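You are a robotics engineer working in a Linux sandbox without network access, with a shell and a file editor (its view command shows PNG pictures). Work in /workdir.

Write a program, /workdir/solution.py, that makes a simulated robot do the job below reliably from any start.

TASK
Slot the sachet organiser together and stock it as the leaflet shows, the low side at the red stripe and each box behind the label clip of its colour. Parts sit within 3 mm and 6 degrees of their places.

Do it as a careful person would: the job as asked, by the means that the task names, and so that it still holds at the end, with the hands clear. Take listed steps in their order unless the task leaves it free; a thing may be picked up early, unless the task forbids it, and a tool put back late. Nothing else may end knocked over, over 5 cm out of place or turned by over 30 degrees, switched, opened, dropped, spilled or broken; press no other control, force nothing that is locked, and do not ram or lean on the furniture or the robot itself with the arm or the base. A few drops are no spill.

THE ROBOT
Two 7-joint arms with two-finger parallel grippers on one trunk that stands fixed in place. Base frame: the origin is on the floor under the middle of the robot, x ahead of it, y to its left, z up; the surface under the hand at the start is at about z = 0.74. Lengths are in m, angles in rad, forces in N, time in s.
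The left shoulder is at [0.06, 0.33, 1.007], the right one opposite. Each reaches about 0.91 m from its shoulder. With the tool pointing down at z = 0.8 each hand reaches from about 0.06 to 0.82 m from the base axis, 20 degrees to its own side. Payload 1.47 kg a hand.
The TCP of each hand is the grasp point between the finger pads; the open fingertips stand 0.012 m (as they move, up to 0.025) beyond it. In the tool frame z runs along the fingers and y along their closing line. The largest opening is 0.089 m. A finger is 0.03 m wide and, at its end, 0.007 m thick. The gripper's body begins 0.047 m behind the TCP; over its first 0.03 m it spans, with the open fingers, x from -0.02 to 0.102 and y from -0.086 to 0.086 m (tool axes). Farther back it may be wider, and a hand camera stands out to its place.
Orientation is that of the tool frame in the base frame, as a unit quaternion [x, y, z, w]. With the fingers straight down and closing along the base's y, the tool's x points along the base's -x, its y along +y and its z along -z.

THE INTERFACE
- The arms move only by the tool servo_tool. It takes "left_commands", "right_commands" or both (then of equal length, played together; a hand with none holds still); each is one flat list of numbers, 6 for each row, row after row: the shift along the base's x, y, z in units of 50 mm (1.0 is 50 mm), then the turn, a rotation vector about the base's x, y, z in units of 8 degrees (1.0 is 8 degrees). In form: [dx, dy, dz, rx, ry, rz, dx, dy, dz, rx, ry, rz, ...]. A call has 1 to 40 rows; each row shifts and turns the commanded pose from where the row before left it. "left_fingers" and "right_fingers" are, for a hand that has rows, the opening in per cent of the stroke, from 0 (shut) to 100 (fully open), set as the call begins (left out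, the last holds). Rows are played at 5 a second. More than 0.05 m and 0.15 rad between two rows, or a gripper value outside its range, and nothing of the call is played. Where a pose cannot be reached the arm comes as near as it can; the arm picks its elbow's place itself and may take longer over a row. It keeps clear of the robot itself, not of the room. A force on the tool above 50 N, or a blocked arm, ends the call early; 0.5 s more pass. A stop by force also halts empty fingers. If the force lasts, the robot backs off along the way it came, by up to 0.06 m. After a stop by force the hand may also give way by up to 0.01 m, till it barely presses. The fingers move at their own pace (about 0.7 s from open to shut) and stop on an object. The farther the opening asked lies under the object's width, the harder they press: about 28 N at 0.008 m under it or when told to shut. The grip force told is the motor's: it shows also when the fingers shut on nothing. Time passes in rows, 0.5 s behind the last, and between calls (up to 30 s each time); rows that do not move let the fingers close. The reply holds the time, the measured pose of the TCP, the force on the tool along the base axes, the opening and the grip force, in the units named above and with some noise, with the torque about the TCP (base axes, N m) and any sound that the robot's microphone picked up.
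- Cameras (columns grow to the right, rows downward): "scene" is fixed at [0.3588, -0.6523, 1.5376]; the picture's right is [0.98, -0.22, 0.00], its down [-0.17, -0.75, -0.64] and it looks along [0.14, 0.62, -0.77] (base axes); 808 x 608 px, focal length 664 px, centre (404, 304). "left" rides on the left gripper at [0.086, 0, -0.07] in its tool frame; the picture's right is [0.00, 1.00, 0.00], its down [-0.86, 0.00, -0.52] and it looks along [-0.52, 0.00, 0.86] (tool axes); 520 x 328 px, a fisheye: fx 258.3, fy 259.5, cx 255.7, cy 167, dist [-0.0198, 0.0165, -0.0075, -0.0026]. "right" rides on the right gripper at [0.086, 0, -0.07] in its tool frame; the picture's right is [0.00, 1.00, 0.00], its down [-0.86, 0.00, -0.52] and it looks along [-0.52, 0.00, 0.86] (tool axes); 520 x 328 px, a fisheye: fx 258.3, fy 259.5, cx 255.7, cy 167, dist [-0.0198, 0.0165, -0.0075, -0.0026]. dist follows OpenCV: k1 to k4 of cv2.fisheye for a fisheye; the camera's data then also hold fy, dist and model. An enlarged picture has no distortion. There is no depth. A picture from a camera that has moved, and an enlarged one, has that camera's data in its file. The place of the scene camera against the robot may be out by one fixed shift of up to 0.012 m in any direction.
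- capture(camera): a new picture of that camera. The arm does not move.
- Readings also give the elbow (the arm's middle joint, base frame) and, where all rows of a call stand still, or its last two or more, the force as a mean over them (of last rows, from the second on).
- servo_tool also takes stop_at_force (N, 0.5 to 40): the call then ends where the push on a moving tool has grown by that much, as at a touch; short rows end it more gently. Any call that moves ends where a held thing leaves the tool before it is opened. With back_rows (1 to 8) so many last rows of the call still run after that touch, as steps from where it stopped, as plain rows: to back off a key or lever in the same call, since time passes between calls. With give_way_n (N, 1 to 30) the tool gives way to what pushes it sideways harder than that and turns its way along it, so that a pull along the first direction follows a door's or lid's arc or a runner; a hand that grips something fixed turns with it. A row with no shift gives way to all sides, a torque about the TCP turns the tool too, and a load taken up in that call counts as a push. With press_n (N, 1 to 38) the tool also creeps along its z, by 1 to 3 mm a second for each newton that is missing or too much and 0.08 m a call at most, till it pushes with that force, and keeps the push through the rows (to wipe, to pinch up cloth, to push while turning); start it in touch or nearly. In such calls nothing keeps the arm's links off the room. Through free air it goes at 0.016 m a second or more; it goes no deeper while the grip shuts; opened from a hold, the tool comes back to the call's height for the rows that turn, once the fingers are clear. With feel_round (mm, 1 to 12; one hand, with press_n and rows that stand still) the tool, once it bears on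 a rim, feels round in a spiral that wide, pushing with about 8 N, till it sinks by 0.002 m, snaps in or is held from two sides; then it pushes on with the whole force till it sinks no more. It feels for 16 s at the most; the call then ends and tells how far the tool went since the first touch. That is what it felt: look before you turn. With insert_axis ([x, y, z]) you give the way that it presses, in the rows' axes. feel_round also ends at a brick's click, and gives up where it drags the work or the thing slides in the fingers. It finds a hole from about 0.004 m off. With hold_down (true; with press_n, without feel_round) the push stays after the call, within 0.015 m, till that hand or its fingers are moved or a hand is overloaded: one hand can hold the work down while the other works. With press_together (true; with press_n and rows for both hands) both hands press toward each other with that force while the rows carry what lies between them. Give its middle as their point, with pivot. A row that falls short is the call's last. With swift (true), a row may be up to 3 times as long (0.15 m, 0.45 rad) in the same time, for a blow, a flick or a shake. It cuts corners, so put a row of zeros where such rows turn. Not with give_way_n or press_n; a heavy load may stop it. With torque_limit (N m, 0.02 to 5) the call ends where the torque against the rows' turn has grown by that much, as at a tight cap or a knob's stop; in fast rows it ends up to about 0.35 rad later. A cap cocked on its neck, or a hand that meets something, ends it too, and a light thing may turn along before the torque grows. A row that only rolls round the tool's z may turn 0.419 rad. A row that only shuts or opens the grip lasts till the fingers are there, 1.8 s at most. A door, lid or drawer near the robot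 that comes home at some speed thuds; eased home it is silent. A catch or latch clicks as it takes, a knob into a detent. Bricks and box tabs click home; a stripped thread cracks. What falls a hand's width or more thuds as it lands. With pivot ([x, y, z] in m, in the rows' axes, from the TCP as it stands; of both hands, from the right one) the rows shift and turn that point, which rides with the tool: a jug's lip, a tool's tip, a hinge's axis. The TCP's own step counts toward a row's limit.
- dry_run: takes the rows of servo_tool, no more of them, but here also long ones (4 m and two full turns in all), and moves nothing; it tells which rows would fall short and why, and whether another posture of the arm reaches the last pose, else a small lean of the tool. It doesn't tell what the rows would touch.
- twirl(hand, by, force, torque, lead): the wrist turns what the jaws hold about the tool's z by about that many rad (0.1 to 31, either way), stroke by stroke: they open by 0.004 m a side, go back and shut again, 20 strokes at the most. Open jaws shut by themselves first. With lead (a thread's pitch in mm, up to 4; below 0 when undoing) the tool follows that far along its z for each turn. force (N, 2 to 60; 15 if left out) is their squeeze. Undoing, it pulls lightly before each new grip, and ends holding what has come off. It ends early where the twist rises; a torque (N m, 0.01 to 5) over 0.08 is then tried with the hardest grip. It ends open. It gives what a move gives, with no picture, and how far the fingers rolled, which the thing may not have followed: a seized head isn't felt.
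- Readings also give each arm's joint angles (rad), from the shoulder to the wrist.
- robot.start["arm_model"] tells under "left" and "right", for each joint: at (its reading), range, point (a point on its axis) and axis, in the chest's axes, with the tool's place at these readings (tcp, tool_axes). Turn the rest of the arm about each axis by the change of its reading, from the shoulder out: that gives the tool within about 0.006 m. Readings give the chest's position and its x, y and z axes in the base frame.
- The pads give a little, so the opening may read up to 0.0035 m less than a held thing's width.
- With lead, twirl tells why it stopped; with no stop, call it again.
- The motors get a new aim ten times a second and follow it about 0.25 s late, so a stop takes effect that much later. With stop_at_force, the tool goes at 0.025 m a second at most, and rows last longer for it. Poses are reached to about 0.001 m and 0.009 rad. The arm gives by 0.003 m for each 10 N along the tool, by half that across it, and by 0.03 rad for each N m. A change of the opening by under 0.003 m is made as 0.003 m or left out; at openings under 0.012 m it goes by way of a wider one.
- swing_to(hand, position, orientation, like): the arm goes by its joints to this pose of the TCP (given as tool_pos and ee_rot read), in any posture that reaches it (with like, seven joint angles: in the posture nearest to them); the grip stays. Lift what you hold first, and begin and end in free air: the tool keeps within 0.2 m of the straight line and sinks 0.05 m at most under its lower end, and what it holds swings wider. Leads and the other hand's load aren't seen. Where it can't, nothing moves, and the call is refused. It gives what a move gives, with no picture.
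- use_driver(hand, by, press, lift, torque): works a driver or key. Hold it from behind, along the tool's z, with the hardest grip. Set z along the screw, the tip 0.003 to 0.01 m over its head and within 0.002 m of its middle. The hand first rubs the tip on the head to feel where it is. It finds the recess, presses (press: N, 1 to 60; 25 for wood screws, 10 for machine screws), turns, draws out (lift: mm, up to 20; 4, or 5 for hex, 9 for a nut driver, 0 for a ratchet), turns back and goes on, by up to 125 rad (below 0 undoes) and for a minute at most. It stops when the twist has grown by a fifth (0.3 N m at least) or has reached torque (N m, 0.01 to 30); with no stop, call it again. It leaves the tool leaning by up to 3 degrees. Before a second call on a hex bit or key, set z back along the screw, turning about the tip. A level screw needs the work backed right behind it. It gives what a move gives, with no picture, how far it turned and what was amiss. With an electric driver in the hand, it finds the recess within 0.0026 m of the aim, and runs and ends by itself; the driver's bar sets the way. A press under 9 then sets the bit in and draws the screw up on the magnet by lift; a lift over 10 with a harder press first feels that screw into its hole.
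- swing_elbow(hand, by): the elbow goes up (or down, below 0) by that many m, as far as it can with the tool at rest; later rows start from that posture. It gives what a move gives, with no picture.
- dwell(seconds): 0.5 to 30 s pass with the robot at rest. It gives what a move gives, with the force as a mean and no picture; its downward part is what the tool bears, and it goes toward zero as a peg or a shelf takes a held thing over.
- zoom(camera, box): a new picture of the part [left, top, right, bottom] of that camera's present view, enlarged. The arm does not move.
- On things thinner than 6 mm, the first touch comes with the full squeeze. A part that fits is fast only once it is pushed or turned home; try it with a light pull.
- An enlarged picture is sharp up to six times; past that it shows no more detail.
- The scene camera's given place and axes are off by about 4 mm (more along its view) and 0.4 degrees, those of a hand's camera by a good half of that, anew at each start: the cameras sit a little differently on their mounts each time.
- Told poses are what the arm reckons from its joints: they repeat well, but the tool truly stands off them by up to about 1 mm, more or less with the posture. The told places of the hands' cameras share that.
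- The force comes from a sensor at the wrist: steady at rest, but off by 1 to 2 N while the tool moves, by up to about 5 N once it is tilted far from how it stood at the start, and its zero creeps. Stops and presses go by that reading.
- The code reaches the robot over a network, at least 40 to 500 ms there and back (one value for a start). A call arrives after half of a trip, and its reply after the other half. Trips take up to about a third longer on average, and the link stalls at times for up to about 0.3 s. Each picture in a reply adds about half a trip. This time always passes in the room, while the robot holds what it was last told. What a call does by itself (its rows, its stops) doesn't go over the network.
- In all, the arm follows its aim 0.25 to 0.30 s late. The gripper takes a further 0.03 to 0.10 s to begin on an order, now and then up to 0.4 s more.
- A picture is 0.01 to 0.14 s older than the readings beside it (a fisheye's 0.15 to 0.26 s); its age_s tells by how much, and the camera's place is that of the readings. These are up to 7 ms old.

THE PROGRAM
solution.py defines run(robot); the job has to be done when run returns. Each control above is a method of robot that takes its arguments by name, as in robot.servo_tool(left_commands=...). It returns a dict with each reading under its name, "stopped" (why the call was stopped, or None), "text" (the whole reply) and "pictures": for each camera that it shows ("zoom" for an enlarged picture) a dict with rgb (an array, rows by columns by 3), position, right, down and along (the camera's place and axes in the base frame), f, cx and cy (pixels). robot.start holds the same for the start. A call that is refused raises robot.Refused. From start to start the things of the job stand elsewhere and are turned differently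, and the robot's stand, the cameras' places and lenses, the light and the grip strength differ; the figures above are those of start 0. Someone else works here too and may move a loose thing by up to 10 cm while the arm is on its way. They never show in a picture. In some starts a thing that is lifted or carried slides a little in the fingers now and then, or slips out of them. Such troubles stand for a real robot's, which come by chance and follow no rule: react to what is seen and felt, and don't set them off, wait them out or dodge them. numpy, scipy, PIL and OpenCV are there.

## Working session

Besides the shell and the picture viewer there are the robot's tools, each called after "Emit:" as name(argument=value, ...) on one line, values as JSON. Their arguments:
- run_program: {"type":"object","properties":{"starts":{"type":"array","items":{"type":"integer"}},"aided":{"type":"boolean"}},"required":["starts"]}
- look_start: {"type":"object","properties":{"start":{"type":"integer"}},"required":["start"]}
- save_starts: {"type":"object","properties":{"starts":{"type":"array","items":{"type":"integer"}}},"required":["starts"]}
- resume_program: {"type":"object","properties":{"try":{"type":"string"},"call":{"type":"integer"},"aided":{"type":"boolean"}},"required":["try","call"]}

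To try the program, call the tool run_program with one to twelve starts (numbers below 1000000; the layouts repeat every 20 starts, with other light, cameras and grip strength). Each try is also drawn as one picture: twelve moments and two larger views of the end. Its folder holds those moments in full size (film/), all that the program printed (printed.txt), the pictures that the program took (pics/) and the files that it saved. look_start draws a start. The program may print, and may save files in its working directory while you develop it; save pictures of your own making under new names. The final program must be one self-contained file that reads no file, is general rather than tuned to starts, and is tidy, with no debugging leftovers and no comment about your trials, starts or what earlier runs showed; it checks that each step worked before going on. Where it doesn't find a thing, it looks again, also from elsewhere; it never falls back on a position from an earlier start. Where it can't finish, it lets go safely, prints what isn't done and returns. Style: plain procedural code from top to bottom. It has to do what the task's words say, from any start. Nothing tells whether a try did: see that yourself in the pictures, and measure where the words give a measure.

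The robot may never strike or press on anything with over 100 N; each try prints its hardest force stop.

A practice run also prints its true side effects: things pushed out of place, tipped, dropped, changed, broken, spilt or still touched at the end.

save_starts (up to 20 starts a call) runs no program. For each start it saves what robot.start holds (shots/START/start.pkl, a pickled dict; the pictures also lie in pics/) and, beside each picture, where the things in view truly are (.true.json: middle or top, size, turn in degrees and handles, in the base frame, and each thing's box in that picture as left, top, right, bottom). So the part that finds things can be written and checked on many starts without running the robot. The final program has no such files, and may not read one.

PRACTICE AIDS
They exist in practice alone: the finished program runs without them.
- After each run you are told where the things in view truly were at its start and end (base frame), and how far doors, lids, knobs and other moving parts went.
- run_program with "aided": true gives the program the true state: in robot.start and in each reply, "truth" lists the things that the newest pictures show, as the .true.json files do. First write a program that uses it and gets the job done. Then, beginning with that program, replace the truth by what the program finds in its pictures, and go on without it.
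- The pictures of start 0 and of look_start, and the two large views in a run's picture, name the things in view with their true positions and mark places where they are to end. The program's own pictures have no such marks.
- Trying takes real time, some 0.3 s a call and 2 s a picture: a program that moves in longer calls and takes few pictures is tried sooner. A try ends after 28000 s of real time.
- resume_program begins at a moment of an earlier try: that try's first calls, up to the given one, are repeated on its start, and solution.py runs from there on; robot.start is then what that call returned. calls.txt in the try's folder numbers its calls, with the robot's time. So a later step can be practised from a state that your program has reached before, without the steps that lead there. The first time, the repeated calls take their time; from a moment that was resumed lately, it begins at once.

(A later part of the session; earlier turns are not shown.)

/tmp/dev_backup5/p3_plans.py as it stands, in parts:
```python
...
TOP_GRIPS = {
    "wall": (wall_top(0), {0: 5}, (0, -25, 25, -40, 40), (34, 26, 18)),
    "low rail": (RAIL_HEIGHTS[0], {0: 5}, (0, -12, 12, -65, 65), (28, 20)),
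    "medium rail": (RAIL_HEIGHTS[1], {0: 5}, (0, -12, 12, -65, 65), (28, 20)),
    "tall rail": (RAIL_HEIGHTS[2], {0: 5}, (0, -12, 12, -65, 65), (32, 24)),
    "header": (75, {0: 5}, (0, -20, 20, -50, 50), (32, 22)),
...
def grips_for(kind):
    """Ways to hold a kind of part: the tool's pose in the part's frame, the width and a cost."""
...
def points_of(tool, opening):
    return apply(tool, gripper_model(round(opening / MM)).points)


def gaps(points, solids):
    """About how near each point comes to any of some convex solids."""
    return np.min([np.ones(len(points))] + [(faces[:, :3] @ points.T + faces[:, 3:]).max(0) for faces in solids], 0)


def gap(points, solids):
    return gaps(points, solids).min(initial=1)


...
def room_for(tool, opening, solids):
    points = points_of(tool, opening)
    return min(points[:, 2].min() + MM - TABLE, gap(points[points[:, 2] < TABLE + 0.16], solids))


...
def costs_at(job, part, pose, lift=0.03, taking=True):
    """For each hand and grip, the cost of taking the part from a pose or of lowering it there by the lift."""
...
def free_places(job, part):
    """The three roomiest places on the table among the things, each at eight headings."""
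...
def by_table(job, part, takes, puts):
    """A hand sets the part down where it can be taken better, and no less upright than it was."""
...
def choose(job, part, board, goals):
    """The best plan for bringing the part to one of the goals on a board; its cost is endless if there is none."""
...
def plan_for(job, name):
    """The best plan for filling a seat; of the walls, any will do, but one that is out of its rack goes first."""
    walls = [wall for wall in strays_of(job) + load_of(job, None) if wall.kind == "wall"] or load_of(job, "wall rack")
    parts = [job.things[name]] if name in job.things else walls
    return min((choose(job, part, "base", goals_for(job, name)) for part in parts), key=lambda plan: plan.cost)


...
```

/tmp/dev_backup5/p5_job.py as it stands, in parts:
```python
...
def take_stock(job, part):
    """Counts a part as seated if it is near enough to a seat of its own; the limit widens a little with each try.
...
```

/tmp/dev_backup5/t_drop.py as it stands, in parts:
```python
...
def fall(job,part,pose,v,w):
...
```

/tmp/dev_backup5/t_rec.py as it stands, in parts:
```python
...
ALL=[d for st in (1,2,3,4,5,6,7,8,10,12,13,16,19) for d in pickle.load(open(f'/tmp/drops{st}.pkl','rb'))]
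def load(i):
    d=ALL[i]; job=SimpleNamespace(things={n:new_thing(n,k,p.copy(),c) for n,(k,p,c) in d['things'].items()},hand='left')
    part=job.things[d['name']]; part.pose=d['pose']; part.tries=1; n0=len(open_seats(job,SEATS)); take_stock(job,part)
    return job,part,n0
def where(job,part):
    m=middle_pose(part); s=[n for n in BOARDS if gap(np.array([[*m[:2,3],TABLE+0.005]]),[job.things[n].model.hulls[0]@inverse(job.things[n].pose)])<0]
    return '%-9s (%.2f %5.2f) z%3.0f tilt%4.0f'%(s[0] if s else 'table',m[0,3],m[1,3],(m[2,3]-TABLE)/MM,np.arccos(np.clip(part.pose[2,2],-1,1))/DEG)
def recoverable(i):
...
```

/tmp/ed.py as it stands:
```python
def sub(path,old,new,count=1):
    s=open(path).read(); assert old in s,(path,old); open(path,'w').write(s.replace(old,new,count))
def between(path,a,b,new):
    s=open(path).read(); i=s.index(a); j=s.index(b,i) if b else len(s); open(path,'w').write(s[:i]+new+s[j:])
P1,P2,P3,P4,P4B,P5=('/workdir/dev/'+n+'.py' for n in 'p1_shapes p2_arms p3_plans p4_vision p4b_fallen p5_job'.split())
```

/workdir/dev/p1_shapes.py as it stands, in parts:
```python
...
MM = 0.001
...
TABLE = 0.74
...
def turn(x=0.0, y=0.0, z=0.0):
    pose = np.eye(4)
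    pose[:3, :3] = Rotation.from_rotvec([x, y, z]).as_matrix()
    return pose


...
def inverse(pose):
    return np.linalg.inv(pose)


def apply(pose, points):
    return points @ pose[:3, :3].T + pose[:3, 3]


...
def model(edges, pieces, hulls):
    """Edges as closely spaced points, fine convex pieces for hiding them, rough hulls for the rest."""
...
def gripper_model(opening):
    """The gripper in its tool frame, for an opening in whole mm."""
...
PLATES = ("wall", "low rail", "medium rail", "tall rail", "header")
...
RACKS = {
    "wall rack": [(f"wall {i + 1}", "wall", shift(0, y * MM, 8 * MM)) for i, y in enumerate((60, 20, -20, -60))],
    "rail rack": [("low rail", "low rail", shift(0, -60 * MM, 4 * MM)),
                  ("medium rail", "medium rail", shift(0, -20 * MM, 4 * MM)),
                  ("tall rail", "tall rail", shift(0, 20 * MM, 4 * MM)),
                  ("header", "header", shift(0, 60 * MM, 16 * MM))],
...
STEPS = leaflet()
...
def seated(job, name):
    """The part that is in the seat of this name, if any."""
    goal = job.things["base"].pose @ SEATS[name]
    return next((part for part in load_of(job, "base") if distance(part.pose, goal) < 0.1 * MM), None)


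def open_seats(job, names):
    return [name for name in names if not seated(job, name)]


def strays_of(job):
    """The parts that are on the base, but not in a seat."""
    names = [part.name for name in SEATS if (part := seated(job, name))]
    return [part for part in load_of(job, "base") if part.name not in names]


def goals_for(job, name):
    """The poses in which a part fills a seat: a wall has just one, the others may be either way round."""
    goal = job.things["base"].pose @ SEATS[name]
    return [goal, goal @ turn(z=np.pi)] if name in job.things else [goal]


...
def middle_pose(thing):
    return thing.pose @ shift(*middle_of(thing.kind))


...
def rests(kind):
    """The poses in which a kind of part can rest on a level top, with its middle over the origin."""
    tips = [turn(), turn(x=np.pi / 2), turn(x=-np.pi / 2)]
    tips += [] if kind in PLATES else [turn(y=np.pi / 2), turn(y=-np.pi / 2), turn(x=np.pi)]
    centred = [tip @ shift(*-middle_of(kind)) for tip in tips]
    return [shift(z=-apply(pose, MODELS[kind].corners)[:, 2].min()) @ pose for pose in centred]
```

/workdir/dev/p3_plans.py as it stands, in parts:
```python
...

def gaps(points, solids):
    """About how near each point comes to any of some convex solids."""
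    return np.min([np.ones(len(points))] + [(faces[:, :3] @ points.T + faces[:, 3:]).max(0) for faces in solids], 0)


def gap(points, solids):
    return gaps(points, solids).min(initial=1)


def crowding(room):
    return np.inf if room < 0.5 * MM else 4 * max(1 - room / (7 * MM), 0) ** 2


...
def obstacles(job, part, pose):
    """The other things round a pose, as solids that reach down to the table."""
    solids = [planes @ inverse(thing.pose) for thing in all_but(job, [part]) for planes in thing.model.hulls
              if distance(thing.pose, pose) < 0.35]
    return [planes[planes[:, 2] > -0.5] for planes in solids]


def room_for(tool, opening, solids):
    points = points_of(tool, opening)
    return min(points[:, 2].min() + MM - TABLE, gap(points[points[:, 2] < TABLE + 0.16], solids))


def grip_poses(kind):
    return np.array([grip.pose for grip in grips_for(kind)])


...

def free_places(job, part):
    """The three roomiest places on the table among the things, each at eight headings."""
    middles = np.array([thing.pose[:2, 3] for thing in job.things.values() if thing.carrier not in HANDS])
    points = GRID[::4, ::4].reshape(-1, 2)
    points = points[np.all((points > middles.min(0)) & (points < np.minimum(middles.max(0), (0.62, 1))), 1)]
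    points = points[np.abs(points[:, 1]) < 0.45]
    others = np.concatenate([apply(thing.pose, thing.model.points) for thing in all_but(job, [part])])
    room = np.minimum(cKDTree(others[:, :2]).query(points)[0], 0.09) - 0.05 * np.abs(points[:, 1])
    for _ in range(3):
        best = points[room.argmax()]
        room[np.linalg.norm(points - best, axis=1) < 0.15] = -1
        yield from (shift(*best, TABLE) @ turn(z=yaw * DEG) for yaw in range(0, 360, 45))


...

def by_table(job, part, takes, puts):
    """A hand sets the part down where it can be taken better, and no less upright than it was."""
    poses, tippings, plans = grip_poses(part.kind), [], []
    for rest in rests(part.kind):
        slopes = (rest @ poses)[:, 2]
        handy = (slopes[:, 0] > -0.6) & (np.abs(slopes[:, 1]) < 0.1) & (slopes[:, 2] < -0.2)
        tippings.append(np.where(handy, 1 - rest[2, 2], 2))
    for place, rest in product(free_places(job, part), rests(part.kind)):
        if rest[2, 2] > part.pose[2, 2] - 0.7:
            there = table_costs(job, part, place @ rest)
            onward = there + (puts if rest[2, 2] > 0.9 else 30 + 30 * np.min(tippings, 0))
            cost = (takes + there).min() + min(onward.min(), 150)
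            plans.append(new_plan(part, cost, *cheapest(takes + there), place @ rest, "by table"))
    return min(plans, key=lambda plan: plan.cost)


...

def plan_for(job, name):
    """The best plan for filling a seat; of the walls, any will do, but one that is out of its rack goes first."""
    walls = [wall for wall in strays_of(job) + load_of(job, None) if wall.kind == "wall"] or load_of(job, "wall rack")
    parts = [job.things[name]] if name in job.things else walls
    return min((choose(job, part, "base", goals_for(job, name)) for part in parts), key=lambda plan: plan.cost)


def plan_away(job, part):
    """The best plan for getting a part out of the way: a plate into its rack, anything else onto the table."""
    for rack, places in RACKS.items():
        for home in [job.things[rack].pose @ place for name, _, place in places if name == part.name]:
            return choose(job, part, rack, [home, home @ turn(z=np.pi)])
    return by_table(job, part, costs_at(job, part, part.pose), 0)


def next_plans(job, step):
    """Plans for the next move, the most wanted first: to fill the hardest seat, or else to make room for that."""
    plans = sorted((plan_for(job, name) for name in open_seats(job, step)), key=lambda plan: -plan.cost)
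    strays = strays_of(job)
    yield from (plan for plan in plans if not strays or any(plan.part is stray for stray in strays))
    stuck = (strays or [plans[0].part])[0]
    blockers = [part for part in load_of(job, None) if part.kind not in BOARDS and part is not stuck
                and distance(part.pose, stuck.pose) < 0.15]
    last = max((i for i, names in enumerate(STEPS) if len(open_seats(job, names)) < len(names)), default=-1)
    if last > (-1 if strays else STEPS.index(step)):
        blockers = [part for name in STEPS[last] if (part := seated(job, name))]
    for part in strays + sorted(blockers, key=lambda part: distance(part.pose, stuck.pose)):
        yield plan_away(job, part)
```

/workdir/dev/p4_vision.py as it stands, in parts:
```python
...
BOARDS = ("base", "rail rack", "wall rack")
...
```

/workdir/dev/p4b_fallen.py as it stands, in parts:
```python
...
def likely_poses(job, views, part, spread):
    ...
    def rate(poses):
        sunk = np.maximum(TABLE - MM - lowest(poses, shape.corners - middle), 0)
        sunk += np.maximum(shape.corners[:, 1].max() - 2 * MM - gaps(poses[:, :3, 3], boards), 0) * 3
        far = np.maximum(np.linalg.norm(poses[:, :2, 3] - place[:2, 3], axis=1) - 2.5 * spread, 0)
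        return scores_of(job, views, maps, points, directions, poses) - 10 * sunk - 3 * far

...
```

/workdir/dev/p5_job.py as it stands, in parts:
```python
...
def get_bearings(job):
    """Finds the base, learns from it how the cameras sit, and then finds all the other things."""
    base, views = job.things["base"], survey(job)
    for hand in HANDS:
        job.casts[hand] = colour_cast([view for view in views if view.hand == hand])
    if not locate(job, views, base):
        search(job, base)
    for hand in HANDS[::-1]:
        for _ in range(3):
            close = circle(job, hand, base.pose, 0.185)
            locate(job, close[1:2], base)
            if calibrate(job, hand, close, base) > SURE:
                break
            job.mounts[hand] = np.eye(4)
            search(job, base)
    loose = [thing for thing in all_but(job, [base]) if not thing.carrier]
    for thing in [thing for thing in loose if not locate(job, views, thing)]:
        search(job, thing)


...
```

```bash
cd /workdir; cat dev/t_drop.py; cat dev/t_rec.py; cat dev/t_show.py; ls /tmp/*.txt /tmp/drops*
```

```text
import sys; ARGS=sys.argv[1:]; sys.argv=sys.argv[:1]
exec(open('/workdir/dev/t_syn.py').read())
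def cross(a,b): return np.stack([a[...,1]*b[...,2]-a[...,2]*b[...,1],a[...,2]*b[...,0]-a[...,0]*b[...,2],a[...,0]*b[...,1]-a[...,1]*b[...,0]],-1)
def hull_points(m,step):
    out=[]
    for c in m.corners.reshape(-1,8,3):
        H=planes_of(c); on=np.abs(c@H[:,:3].T+H[:,3])<1e-5; U=np.unique(H,axis=0); on=np.abs(c@U[:,:3].T+U[:,3])<2e-5
        for i in range(8):
            for j in range(i):
                if (on[i]&on[j]).sum()>=2: out+=list(np.linspace(c[i],c[j],int(np.linalg.norm(c[i]-c[j])/step)+2))
    return np.unique(np.round(out,5),axis=0)
HP={k:hull_points(m,0.004) for k,m in MODELS.items()}
def fall(job,part,pose,v,w):
    mid=middle_of(part.kind).copy()
    if part.kind in BOXES: mid[2]*=0.8
    pts=HP[part.kind]-mid; own=part.model.hulls@shift(*mid); size=np.ptp(pts,axis=0); I=(np.sum(size**2)-size**2)/12
    others=[t for t in all_but(job,[part]) if distance(t.pose,pose)<0.4]
    S=np.array([h@inverse(t.pose) for t in others for h in t.model.hulls]+[np.tile([0,0,1,-TABLE],(8,1))]); Q=np.concatenate([apply(t.pose,HP[t.kind]) for t in others]+[np.zeros((1,3))])
    x=apply(pose,mid); R=pose[:3,:3].copy(); dt=2e-4; om=900; still=0
    for k in range(9000):
        if k%10==0:
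            P=pts@R.T+x; m=0.0015+3e-3*(np.linalg.norm(v)+0.1*np.linalg.norm(w))
            D=(S[:,:,:3]@P.T+S[:,:,3:]).max(1); si,pi=np.nonzero(D<m); Sa=S[si]; pa=pts[pi]
            L=(Q-x)@R; D=(own[:,:,:3]@L.T+own[:,:,3:]).max(1); oi,qi=np.nonzero(D<m); Sb=own[oi]; qb=Q[qi]
            still=still+1 if np.linalg.norm(v)<0.004 and np.linalg.norm(w)<0.15 else 0
            if still>25: break
        a=np.array([0,0,-9.8]); tq=np.zeros(3)
        if len(pa)+len(qb):
            ra=pa@R.T; d=np.einsum('nfi,ni->nf',Sa[...,:3],ra+x)+Sa[...,3]; f=d.argmax(1); i=np.arange(len(f)); da=d[i,f]; na=Sa[i,f,:3]
            rb=qb-x; d=np.einsum('nfi,ni->nf',Sb[...,:3],rb@R)+Sb[...,3]; f=d.argmax(1); i=np.arange(len(f)); db=d[i,f]; nb=-Sb[i,f,:3]@R.T
            d=np.r_[da,db]; c=d<0
            if c.any():
                r=np.vstack([ra,rb])[c]; n=np.vstack([na,nb])[c]; d=d[c]; u=v+cross(w,r); un=(u*n).sum(1)
                fn=np.maximum(-om*om*d-1.1*om*un,0)/len(d); ut=u-un[:,None]*n; s=np.linalg.norm(ut,axis=1)
                F=fn[:,None]*n-(np.minimum(0.55*fn/(s+1e-9),900/len(d)))[:,None]*ut
                a=a+F.sum(0); tq=cross(r,F).sum(0)
        v=v+a*dt; wl=w@R; w=w+R@((tq@R-cross(wl,I*wl))/I)*dt; x=x+v*dt; R=cv2.Rodrigues(w*dt)[0]@R
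    out=np.eye(4); out[:3,:3]=R; out[:3,3]=x
    return out@shift(*-mid)
def real(st):
    T=layout(st)[0]; job=SimpleNamespace(things=all_things(),hand='left')
    for n,t in job.things.items():
        if not t.carrier: relocate(job,t,T[n].pose)
    return job
def sample_drops(st,rng):
    job=real(st); out=[]
    for _ in range(40):
        step=next((s for s in STEPS if open_seats(job,s)),None)
        if step is None: break
        plan=next((p for p in next_plans(job,step) if p.cost<np.inf),None)
        if not plan: break
        part=plan.part; g=plan.grip.pose; path=[]
        global follow
        follow=lambda job,hand,p,*a:path.extend(p)
        job.aims={plan.hand:part.pose@g}; car=part.carrier; part.carrier=plan.hand; carry(job,plan.hand,part,g,plan.goal@g)
        P=[job.aims[plan.hand]]+path; rows=[P[0]]
        for a,b in zip(P,P[1:]):
            n=int(distance(a,b)/0.04)+1; rows+=[a@nudge(difference(a,b)*k/n) for k in range(1,n+1)]
        for _ in range(2):
            i=int(np.clip(rng.choice([rng.uniform(2,10),rng.uniform(2,len(rows)+2)]),2,len(rows)-1))
            v=(rows[i][:3,3]-rows[i-1][:3,3])*5*rng.uniform(0.3,1)+rng.normal(size=3)*0.03
            pose=fall(job,part,rows[i]@inverse(g),v,rng.normal(size=3)*1.5)
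            out.append(dict(st=st,name=part.name,pose=pose,row=(i,len(rows)),things={n:(t.kind,t.pose.copy(),t.carrier) for n,t in job.things.items()}))
        last=plan.then if plan.way=='by hand' else plan
        part.pose=last.goal; part.carrier=None if plan.way=='by table' else plan.board.name; job.hand=last.hand
    return out
if ARGS[:1]==['make']:
    for st in map(int,ARGS[1:]):
        t0=time.time(); D=sample_drops(st,np.random.default_rng(st)); pickle.dump(D,open(f'/tmp/drops{st}.pkl','wb'))
        print(st,len(D),'%.0fs'%(time.time()-t0),[(d['name'][:6],d['row'],round((apply(d['pose'],middle_of(d['things'][d['name']][0]))[2]-TABLE)*1000),round(np.arccos(np.clip(d['pose'][2,2],-1,1))/DEG)) for d in D],flush=True)
import sys; ARGS2=sys.argv[1:]; sys.argv=sys.argv[:1]
exec(open('/workdir/dev/t_drop.py').read())
exec(open('/workdir/dev/p4b_fallen.py').read()+open('/workdir/dev/p5_job.py').read())
ALL=[d for st in (1,2,3,4,5,6,7,8,10,12,13,16,19) for d in pickle.load(open(f'/tmp/drops{st}.pkl','rb'))]
def load(i):
    d=ALL[i]; job=SimpleNamespace(things={n:new_thing(n,k,p.copy(),c) for n,(k,p,c) in d['things'].items()},hand='left')
    part=job.things[d['name']]; part.pose=d['pose']; part.tries=1; n0=len(open_seats(job,SEATS)); take_stock(job,part)
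    return job,part,n0
def where(job,part):
    m=middle_pose(part); s=[n for n in BOARDS if gap(np.array([[*m[:2,3],TABLE+0.005]]),[job.things[n].model.hulls[0]@inverse(job.things[n].pose)])<0]
    return '%-9s (%.2f %5.2f) z%3.0f tilt%4.0f'%(s[0] if s else 'table',m[0,3],m[1,3],(m[2,3]-TABLE)/MM,np.arccos(np.clip(part.pose[2,2],-1,1))/DEG)
def recoverable(i):
    job,part,n0=load(i); out=[]; head='%3d L%-2d %-11s %s'%(i,ALL[i]['st'],part.name,where(job,part))
    for _ in range(24):
        if len(open_seats(job,SEATS))<n0 and part.carrier=='base' and part not in strays_of(job): return head+' OK '+' '.join(out)
        step=next((s for s in STEPS if open_seats(job,s)),None)
        plan=next((p for p in next_plans(job,step) if p.cost<np.inf),None)
        if not plan: return head+' STUCK '+' '.join(out)
        last=plan.then if plan.way=='by hand' else plan; plan.part.tries+=1
        plan.part.pose=last.goal; plan.part.carrier=None if plan.way=='by table' else plan.board.name; job.hand=last.hand
        if plan.way=='by push': plan.part.carrier='base' if over_base(job,plan.part) else None
        out.append('%s%.0f%s'%('' if plan.part is part else plan.part.name.replace(' ','')[:5]+':',plan.cost,{'directly':'d','by table':'t','by hand':'h','by push':'p'}[plan.way].upper() if plan.part is part else ''))
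    return head+' LOOP '+' '.join(out)
if ARGS2:
    for i in (range(int(ARGS2[1]),len(ALL),int(ARGS2[2])) if ARGS2[0]=='all' else map(int,ARGS2)): print(recoverable(i),flush=True)
import sys; A3=sys.argv[1:]; sys.argv=sys.argv[:1]
exec(open('/workdir/dev/t_rec.py').read())
def render(job,part,extra=(),size=300,span=0.2,az=0,el=55):
    c=middle_pose(part)[:3,3]; R=(turn(z=az*DEG)@turn(y=el*DEG))[:3,:3]; cam=np.array([-R[:,1],-R[:,2],R[:,0]])
    u,v=np.meshgrid(*[np.linspace(-span,span,size)]*2); O=c+u[...,None]*cam[0]+v[...,None]*cam[1]; d=cam[2]
    depth=(TABLE-O[...,2])/d[2]; img=np.full((size,size,3),225.)
    for t in list(job.things.values())+list(extra):
        if distance(t.pose,part.pose)>0.45: continue
        col=np.array((255,60,60) if t is part else (60,90,255) if t.name=='g' else (200,150,80) if t.kind in RACKS else (110,110,110) if t.kind=='base' else (250,250,250) if t.kind in PLATES else (90,200,90))
        for H in t.model.hulls@inverse(t.pose):
            r=H[:,:3]@d+1e-9; s=-(O@H[:,:3].T+H[:,3])/r; en=np.where(r<0,s,-9); lv=np.where(r>0,s,9).min(2); f=en.argmax(2); en=en.max(2)
            m=(en<lv)&(en<depth); depth[m]=en[m]; img[m]=col*(0.62+0.36*(H[f[m],:3]@unit(np.array([-.5,.35,.8]))))[:,None]
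    return img.astype(np.uint8)
if A3:
    ims=[]
    for i in map(int,A3):
        job,part,_=load(i); im=render(job,part,az=15,span=0.16,size=240); cv2.putText(im,'%d %s'%(i,part.name),(3,14),0,0.45,(0,0,0),1); ims.append(im)
    while len(ims)%5: ims.append(ims[0]*0)
    cv2.imwrite('/workdir/pics/t.png',np.vstack([np.hstack(ims[i:i+5]) for i in range(0,len(ims),5)])[...,::-1])
/tmp/a.txt
/tmp/b.txt
/tmp/drops1.pkl
/tmp/drops10.pkl
/tmp/drops12.pkl
/tmp/drops13.pkl
/tmp/drops16.pkl
/tmp/drops19.pkl
/tmp/drops2.pkl
/tmp/drops3.pkl
/tmp/drops4.pkl
/tmp/drops5.pkl
/tmp/drops6.pkl
/tmp/drops7.pkl
/tmp/drops8.pkl
/tmp/hand.txt
/tmp/mk1.txt
/tmp/mk2.txt
/tmp/plan.txt
/tmp/r0.txt
/tmp/r1.txt
/tmp/syn.txt
```

```bash
cd /workdir; python3 - <<'E'
exec(open('/tmp/ed.py').read())
between(P3,'def gaps(points, solids):','def gap(points','''def gaps(points, solids):
    """About how near each point comes to any of some convex solids."""
    faces = np.reshape(solids, (-1, 8, 4))
    return (faces[..., :3] @ points.T + faces[..., 3:]).max(1).min(0, initial=1)


''')
sub(P3,'''    return [planes[planes[:, 2] > -0.5] for planes in solids]''','''    return np.array([np.resize(planes[planes[:, 2] > -0.5], (8, 4)) for planes in solids])''')
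E
cat > /tmp/pf.py <<'E'
import sys; sys.argv=sys.argv[:1]
exec(open('/workdir/dev/t_rec.py').read())
import cProfile,pstats
print({k:len(grips_for(k)) for k in TOP_GRIPS},len(gripper_model(20).points))
pr=cProfile.Profile(); pr.enable()
for i in (0,2,7,10,12,14,18,30,40): t0=time.time(); print(recoverable(i),'%.1fs'%(time.time()-t0))
pr.disable(); pstats.Stats(pr).sort_stats('tottime').print_stats(12)
E
OMP_NUM_THREADS=1 python3 /tmp/pf.py | cut -c1-200
```

```text
{'wall': 254, 'low rail': 256, 'medium rail': 240, 'tall rail': 202, 'header': 184, 'clip': 404, 'short box': 512, 'tall box': 620} 1880
  0 L1  wall 1      wall rack (0.53 -0.15) z 46 tilt  40 OK 7D 0.6s
  2 L1  wall 2      wall rack (0.59 -0.22) z 63 tilt  17 STUCK  0.3s
  7 L1  wall 4      table     (0.53 -0.12) z 15 tilt 117 LOOP brown:0 yello:0 yello:0 yello:0 yello:0 yello:0 yello:0 yello:0 yello:0 yello:0 yello:0 yello:0 yello:0 yello:0 yello:0 yello:0 yello:0 ye
 10 L1  medium rail rail rack (0.45  0.26) z 42 tilt  45 STUCK green:0 green:4 4.5s
 12 L1  low rail    rail rack (0.43  0.24) z 21 tilt  90 OK 15H 0.3s
 14 L1  red clip    base      (0.51 -0.00) z 20 tilt  90 OK lowra:0 mediu:0 tallr:0 wall3:0 12T wall3:0 tallr:0 mediu:0 lowra:0 brown:2 yello:1 bluec:1 1D 23.9s
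 18 L1  yellow clip base      (0.42  0.01) z 31 tilt  90 OK redcl:0 brown:0 lowra:0 mediu:0 39T mediu:0 lowra:0 6D redcl:1 brown:1 34.8s
 30 L1  blue box    table     (0.57  0.12) z 20 tilt  90 OK 18T 1D 5.9s
 40 L2  wall 1      wall rack (0.58 -0.33) z 18 tilt  90 STUCK redcl:1 3.1s
         25305654 function calls (25179428 primitive calls) in 116.675 seconds

   Ordered by: internal time
   List reduced from 233 to 12 due to restriction <12>

   ncalls  tottime  percall  cumtime  percall filename:lineno(function)
   558203   60.005    0.000   78.163    0.000 <string>:623(gaps)
  2426985   19.543    0.000   19.543    0.000 {method 'reduce' of 'numpy.ufunc' objects}
   564504    9.450    0.000    9.450    0.000 <string>:66(apply)
   556130    9.016    0.000  100.016    0.000 <string>:650(room_for)
     9490    4.568    0.000    9.918    0.001 <string>:381(posture)
     2372    1.895    0.001  114.530    0.048 <string>:659(costs_at)
  1680416    0.621    0.000    5.226    0.000 {method 'min' of 'numpy.ndarray' objects}
     4388    0.477    0.000    2.497    0.001 <string>:643(obstacles)
   556160    0.428    0.000   10.060    0.000 <string>:619(points_of)
```

```bash
cd /workdir; python3 - <<'E'
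exec(open('/tmp/ed.py').read())
between(P3,'def room_for(tool','def grip_poses','''def room_for(tool, opening, solids):
    points = points_of(tool, opening)
    close = solids[depths(points[::8], solids).min(1) < 0.03]
    return min(points[:, 2].min() + MM - TABLE, gap(points[points[:, 2] < TABLE + 0.16], close))


''')
between(P3,'def gaps(points, solids):','def gap(points','''def depths(points, solids):
    """About how far each point is from each of some convex solids."""
    faces = np.reshape(solids, (-1, 8, 4))
    return (faces[..., :3] @ points.T + faces[..., 3:]).max(1)


''')
sub(P3,'gaps(points, solids).min(initial=1)','depths(points, solids).min(initial=1)')
sub(P4B,'gaps(poses[:, :3, 3], boards), 0)','depths(poses[:, :3, 3], boards).min(0), 0)')
s=open(P3).read().replace('depths(points','gaps(points').replace('def depths','def gaps'); open(P3,'w').write(s)
sub(P4B,'depths(poses','gaps(poses')
E
grep -n "gaps(\|depths" dev/p*.py; sed -i 's/for i in (0,2,7,10,12,14,18,30,40)/for i in (0,2,10,12,14,30,40)/' /tmp/pf.py; OMP_NUM_THREADS=1 python3 /tmp/pf.py | cut -c1-200 | head -24
```

```text
dev/p3_plans.py:6:# and depths of the fingertips under the top, the best first.
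dev/p3_plans.py:35:    top, widths, places, depths = TOP_GRIPS[kind]
dev/p3_plans.py:36:    for (yaw, width), x, depth, lean in product(widths.items(), places, depths, range(-40, 41, 10)):
dev/p3_plans.py:39:        yield tip, width, abs(x) / 15 + 2 * (depths[0] / depth - 1)
dev/p3_plans.py:84:def gaps(points, solids):
dev/p3_plans.py:91:    return gaps(points, solids).min(initial=1)
dev/p3_plans.py:113:    close = solids[gaps(points[::8], solids).min(1) < 0.03]
dev/p4b_fallen.py:77:def colour_gaps(job, view, part):
dev/p4b_fallen.py:88:    clues = [(strange_edges(job, view, all_but(job, [part])), colour_gaps(job, view, part)) for view in views]
dev/p4b_fallen.py:96:        sunk += np.maximum(shape.corners[:, 1].max() - 2 * MM - gaps(poses[:, :3, 3], boards).min(0), 0) * 3
{'wall': 254, 'low rail': 256, 'medium rail': 240, 'tall rail': 202, 'header': 184, 'clip': 404, 'short box': 512, 'tall box': 620} 1880
  0 L1  wall 1      wall rack (0.53 -0.15) z 46 tilt  40 OK 7D 0.4s
  2 L1  wall 2      wall rack (0.59 -0.22) z 63 tilt  17 STUCK  0.2s
 10 L1  medium rail rail rack (0.45  0.26) z 42 tilt  45 STUCK green:0 green:4 2.5s
 12 L1  low rail    rail rack (0.43  0.24) z 21 tilt  90 OK 15H 0.3s
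 14 L1  red clip    base      (0.51 -0.00) z 20 tilt  90 OK lowra:0 mediu:0 tallr:0 wall3:0 12T wall3:0 tallr:0 mediu:0 lowra:0 brown:2 yello:1 bluec:1 1D 14.8s
 30 L1  blue box    table     (0.57  0.12) z 20 tilt  90 OK 18T 1D 3.9s
 40 L2  wall 1      wall rack (0.58 -0.33) z 18 tilt  90 STUCK redcl:1 1.8s
         9679093 function calls (9601165 primitive calls) in 23.906 seconds

   Ordered by: internal time
   List reduced from 233 to 12 due to restriction <12>

   ncalls  tottime  percall  cumtime  percall filename:lineno(function)
   300725    7.383    0.000   10.385    0.000 <string>:623(gaps)
   834498    3.782    0.000    3.782    0.000 {method 'reduce' of 'numpy.ufunc' objects}
   149941    3.264    0.000   17.635    0.000 <string>:650(room_for)
   156037    2.556    0.000    2.556    0.000 <string>:66(apply)
     3846    1.805    0.000    3.928    0.001 <string>:381(posture)
      961    0.485    0.001   22.976    0.024 <string>:660(costs_at)
     1753    0.184    0.000    0.972    0.001 <string>:643(obstacles)
```

```bash
cd /workdir; python3 - <<'E'
exec(open('/tmp/ed.py').read())
between(P3,'def plan_for(job, name):',None,'''def plan_for(job, name):
    """The best plan for filling a seat; of the walls, any will do, but one that is out of its rack goes first."""
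    parts = [part for part in strays_of(job) + spare_parts(job) if part.kind == "wall"]
    plans = [choose(job, part, "base", goals_for(job, name))
             for part in ([job.things[name]] if name in job.things else parts)]
    return min(plans, key=lambda plan: (plan.cost == np.inf, plan.part.carrier in RACKS, plan.cost))


def plan_away(job, part, stuck):
    """The best plan for getting a part out of the way: a plate off the base into its rack, else onto the table."""
    for rack, places in RACKS.items():
        for home in [job.things[rack].pose @ place for name, _, place in places if name == part.name]:
            plan = choose(job, part, rack, [home, home @ turn(z=np.pi)])
            if part.carrier == "base" and plan.cost < np.inf:
                return plan
    return by_table(job, part, costs_at(job, part, part.pose), 0, stuck)


def next_plans(job, step):
    """Plans for the next move, the most wanted first: to fill the hardest seat, or else to make room for that."""
    plans = sorted((plan_for(job, name) for name in open_seats(job, step)), key=lambda plan: -plan.cost)
    strays = strays_of(job)
    yield from (plan for plan in plans if not strays or any(plan.part is stray for stray in strays))
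    stuck = (strays or [plans[0].part])[0]
    blockers = [part for part in spare_parts(job) if part is not stuck and gap_between(part, stuck) < 0.08]
    last = max((i for i, names in enumerate(STEPS) if len(open_seats(job, names)) < len(names)), default=-1)
    if last > (-1 if strays else STEPS.index(step)):
        blockers += [part for name in STEPS[last] if (part := seated(job, name))]
    for part in strays + sorted(blockers, key=lambda part: gap_between(part, stuck)):
        yield plan_away(job, part, stuck)
''')
sub(P3,'''def crowding(room):''','''def gap_between(a, b):
    return min(gap(apply(one.pose, one.model.points), other.model.hulls @ inverse(other.pose))
               for one, other in ((a, b), (b, a)))


def crowding(room):''')
sub(P1,'''def goals_for(job, name):''','''def spare_parts(job):
    """The parts that are on the table or in a rack."""
    return [part for part in job.things.values() if part.kind not in BOARDS and part.carrier in (None, *RACKS)]


def goals_for(job, name):''')
sub(P3,'def free_places(job, part):\n    """The three roomiest places on the table among the things, each at eight headings."""','def free_places(job, part, stuck=None):\n    """The three roomiest places on the table among the things, away from any stuck part, at eight headings."""')
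sub(P3,'''    for _ in range(3):
        best = points[room.argmax()]''','''    if stuck:
        room[np.linalg.norm(points - middle_pose(stuck)[:2, 3], axis=1) < 0.25] = -1
    for _ in range(3):
        best = points[room.argmax()]''')
sub(P3,'def by_table(job, part, takes, puts):','def by_table(job, part, takes, puts, stuck=None):')
sub(P3,'product(free_places(job, part), rests(part.kind)):\n        if rest','product(free_places(job, part, stuck), rests(part.kind)):\n        if rest')
between('/workdir/dev/t_rec.py','def recoverable(i):',None,'''def recoverable(i,show=None):
    job,part,n0=load(i); out=[]; head='%3d L%-2d %-11s %s'%(i,ALL[i]['st'],part.name,where(job,part)); t0=time.time()
    end=lambda s:(job,part) if show else head+' %s '%s+' '.join(out)+(' END '+where(job,part) if s!='OK' else '')+' %.0fs'%(time.time()-t0)
    for _ in range(16):
        if part.carrier=='base' and part not in strays_of(job): return end('OK')
        step=next((s for s in STEPS if open_seats(job,s)),None)
        plan=next((p for p in next_plans(job,step) if p.cost<np.inf),None)
        if not plan: return end('STUCK')
        last=plan.then if plan.way=='by hand' else plan; plan.part.tries+=1; touch=plan.part is not part and gap_between(plan.part,part)<0.003
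        plan.part.pose=last.goal; plan.part.carrier=None if plan.way in('by table','by push') else plan.board.name; job.hand=last.hand
        if touch or (plan.way=='by push' and plan.part is part): part.pose=fall(job,part,part.pose,np.zeros(3),np.zeros(3)); take_stock(job,part)
        out.append('%s%.0f%s'%('' if plan.part is part else plan.part.name.replace(' ','')[:5]+':',plan.cost,{'directly':'d','by table':'t','by hand':'h','by push':'p'}[plan.way].upper() if plan.part is part else plan.way[3]))
    return end('LOOP')
PL=[i for i,d in enumerate(ALL) if d['things'][d['name']][0] in PLATES]
if ARGS2:
    for i in (PL[int(ARGS2[1])::int(ARGS2[2])] if ARGS2[0]=='plates' else range(int(ARGS2[1]),len(ALL),int(ARGS2[2])) if ARGS2[0]=='all' else map(int,ARGS2)): print(recoverable(i),flush=True)
''')
E
export OMP_NUM_THREADS=1; (timeout 560 python3 dev/t_rec.py plates 0 2 > /tmp/r0.txt 2>&1 & timeout 560 python3 dev/t_rec.py plates 1 2 > /tmp/r1.txt 2>&1; wait); cat /tmp/r0.txt /tmp/r1.txt | sort -n > /tmp/rr.txt; wc -l /tmp/rr.txt; grep -c " OK " /tmp/rr.txt; grep -v " OK " /tmp/rr.txt | cut -c1-220
```

```text
208 /tmp/rr.txt
180
  2 L1  wall 2      wall rack (0.59 -0.22) z 63 tilt  17 STUCK wall4:0e yello:0t redbo:0t END wall rack (0.59 -0.22) z 63 tilt  17 5s
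  7 L1  wall 4      table     (0.53 -0.12) z 15 tilt 117 STUCK brown:0t yello:0t END table     (0.53 -0.12) z 15 tilt 117 2s
 10 L1  medium rail rail rack (0.45  0.26) z 42 tilt  45 STUCK pinkb:0t green:0t green:4t heade:0t pinkc:1t blueb:0t END rail rack (0.45  0.26) z 42 tilt  45 14s
 27 L1  header      table     (0.53  0.09) z 12 tilt  81 STUCK  END table     (0.53  0.09) z 12 tilt  81 0s
 43 L2  wall 4      wall rack (0.61 -0.39) z 65 tilt   1 STUCK wall3:7e redbo:0t END wall rack (0.61 -0.39) z 65 tilt   1 3s
 44 L2  wall 2      table     (0.60 -0.27) z 11 tilt  90 STUCK wall3:0e redcl:1t END table     (0.60 -0.27) z 11 tilt  90 2s
 46 L2  wall 3      table     (0.56 -0.30) z 16 tilt  79 STUCK redcl:1t redbo:0t yello:0t END table     (0.56 -0.30) z 16 tilt  79 4s
 50 L2  medium rail rail rack (0.55  0.18) z 39 tilt  51 STUCK pinkb:0t heade:0t blueb:0t heade:0t END rail rack (0.55  0.18) z 39 tilt  51 9s
 51 L2  medium rail rail rack (0.55  0.19) z 39 tilt  53 STUCK pinkb:0t blueb:0t heade:0t END rail rack (0.55  0.19) z 39 tilt  53 6s
123 L4  wall 2      table     (0.76 -0.15) z 11 tilt  97 STUCK wall3:2e wall4:1e END table     (0.76 -0.15) z 11 tilt  97 0s
125 L4  wall 3      table     (0.67 -0.19) z 46 tilt  90 STUCK wall4:1e yello:0t END table     (0.67 -0.19) z 46 tilt  90 1s
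128 L4  tall rail   rail rack (0.66  0.32) z 53 tilt  35 STUCK heade:0t END rail rack (0.66  0.32) z 53 tilt  35 3s
147 L4  header      table     (0.79  0.36) z  5 tilt  94 STUCK  END table     (0.79  0.36) z  5 tilt  94 0s
162 L5  wall 2      table     (0.48 -0.11) z 13 tilt  97 STUCK wall3:0e wall4:0e redcl:1t yello:0t END table     (0.48 -0.11) z 13 tilt  97 3s
166 L5  wall 4      table     (0.45 -0.34) z 11 tilt 108 STUCK redbo:0t yello:0t END table     (0.45 -0.34) z 11 tilt 108 3s
170 L5  medium rail rail rack (0.43  0.37) z 40 tilt  48 STUCK pinkb:0t green:0t heade:0t bluec:1t blueb:0t END rail rack (0.43  0.37) z 40 tilt  48 11s
210 L6  medium rail rail rack (0.65  0.30) z 40 tilt  50 STUCK heade:0t green:0t pinkb:0t END rail rack (0.65  0.30) z 40 tilt  50 5s
212 L6  low rail    table     (0.67  0.13) z 12 tilt 112 STUCK heade:0t green:0t bluec:1t END table     (0.67  0.13) z 12 tilt 112 3s
231 L6  header      table     (0.78  0.24) z 14 tilt 107 STUCK  END table     (0.78  0.24) z 14 tilt 107 0s
285 L8  wall 4      table     (0.70 -0.47) z 10 tilt 106 STUCK wall3:0e wall2:0e wall1:0e brown:0t END table     (0.70 -0.47) z 10 tilt 106 2s
288 L8  wall 3      table     (0.62 -0.20) z 13 tilt  82 STUCK wall2:0e yello:0t END table     (0.62 -0.20) z 13 tilt  82 1s
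292 L8  tall rail   rail rack (0.68  0.26) z 52 tilt  37 STUCK mediu:0t lowra:2t END rail rack (0.68  0.26) z 52 tilt  37 3s
310 L8  header      table     (0.67 -0.19) z  5 tilt  94 STUCK  END table     (0.67 -0.19) z  5 tilt  94 0s
328 L10 wall 3      table     (0.64 -0.08) z 13 tilt 112 STUCK wall4:1e brown:1t yello:0t yello:0t END table     (0.64 -0.08) z 13 tilt 112 5s
374 L12 tall rail   rail rack (0.71  0.37) z 47 tilt  48 STUCK heade:1t END rail rack (0.71  0.37) z 47 tilt  48 3s
376 L12 medium rail rail rack (0.66  0.37) z 39 tilt  51 STUCK heade:1t heade:0t pinkc:1t END rail rack (0.66  0.37) z 39 tilt  51 6s
450 L16 wall 4      table     (0.63 -0.40) z 11 tilt 109 STUCK wall2:0e wall3:0e brown:0t END table     (0.63 -0.40) z 11 tilt 109 1s
475 L16 header      table     (0.51  0.09) z 14 tilt 107 STUCK  END table     (0.51  0.09) z 14 tilt 107 0s
```

```bash
cd /workdir; sed -i 's/job,part,_=load(i); im=render/job,part=recoverable(i,True); im=render/' dev/t_show.py; sed -i 's/while len(ims)%5/while len(ims)%6/; s/ims\[i:i+5\]) for i in range(0,len(ims),5)/ims[i:i+6]) for i in range(0,len(ims),6)/' dev/t_show.py; OMP_NUM_THREADS=1 python3 dev/t_show.py $(grep -v " OK " /tmp/rr.txt | awk '{print $1}')
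```

```text
(no output)
```

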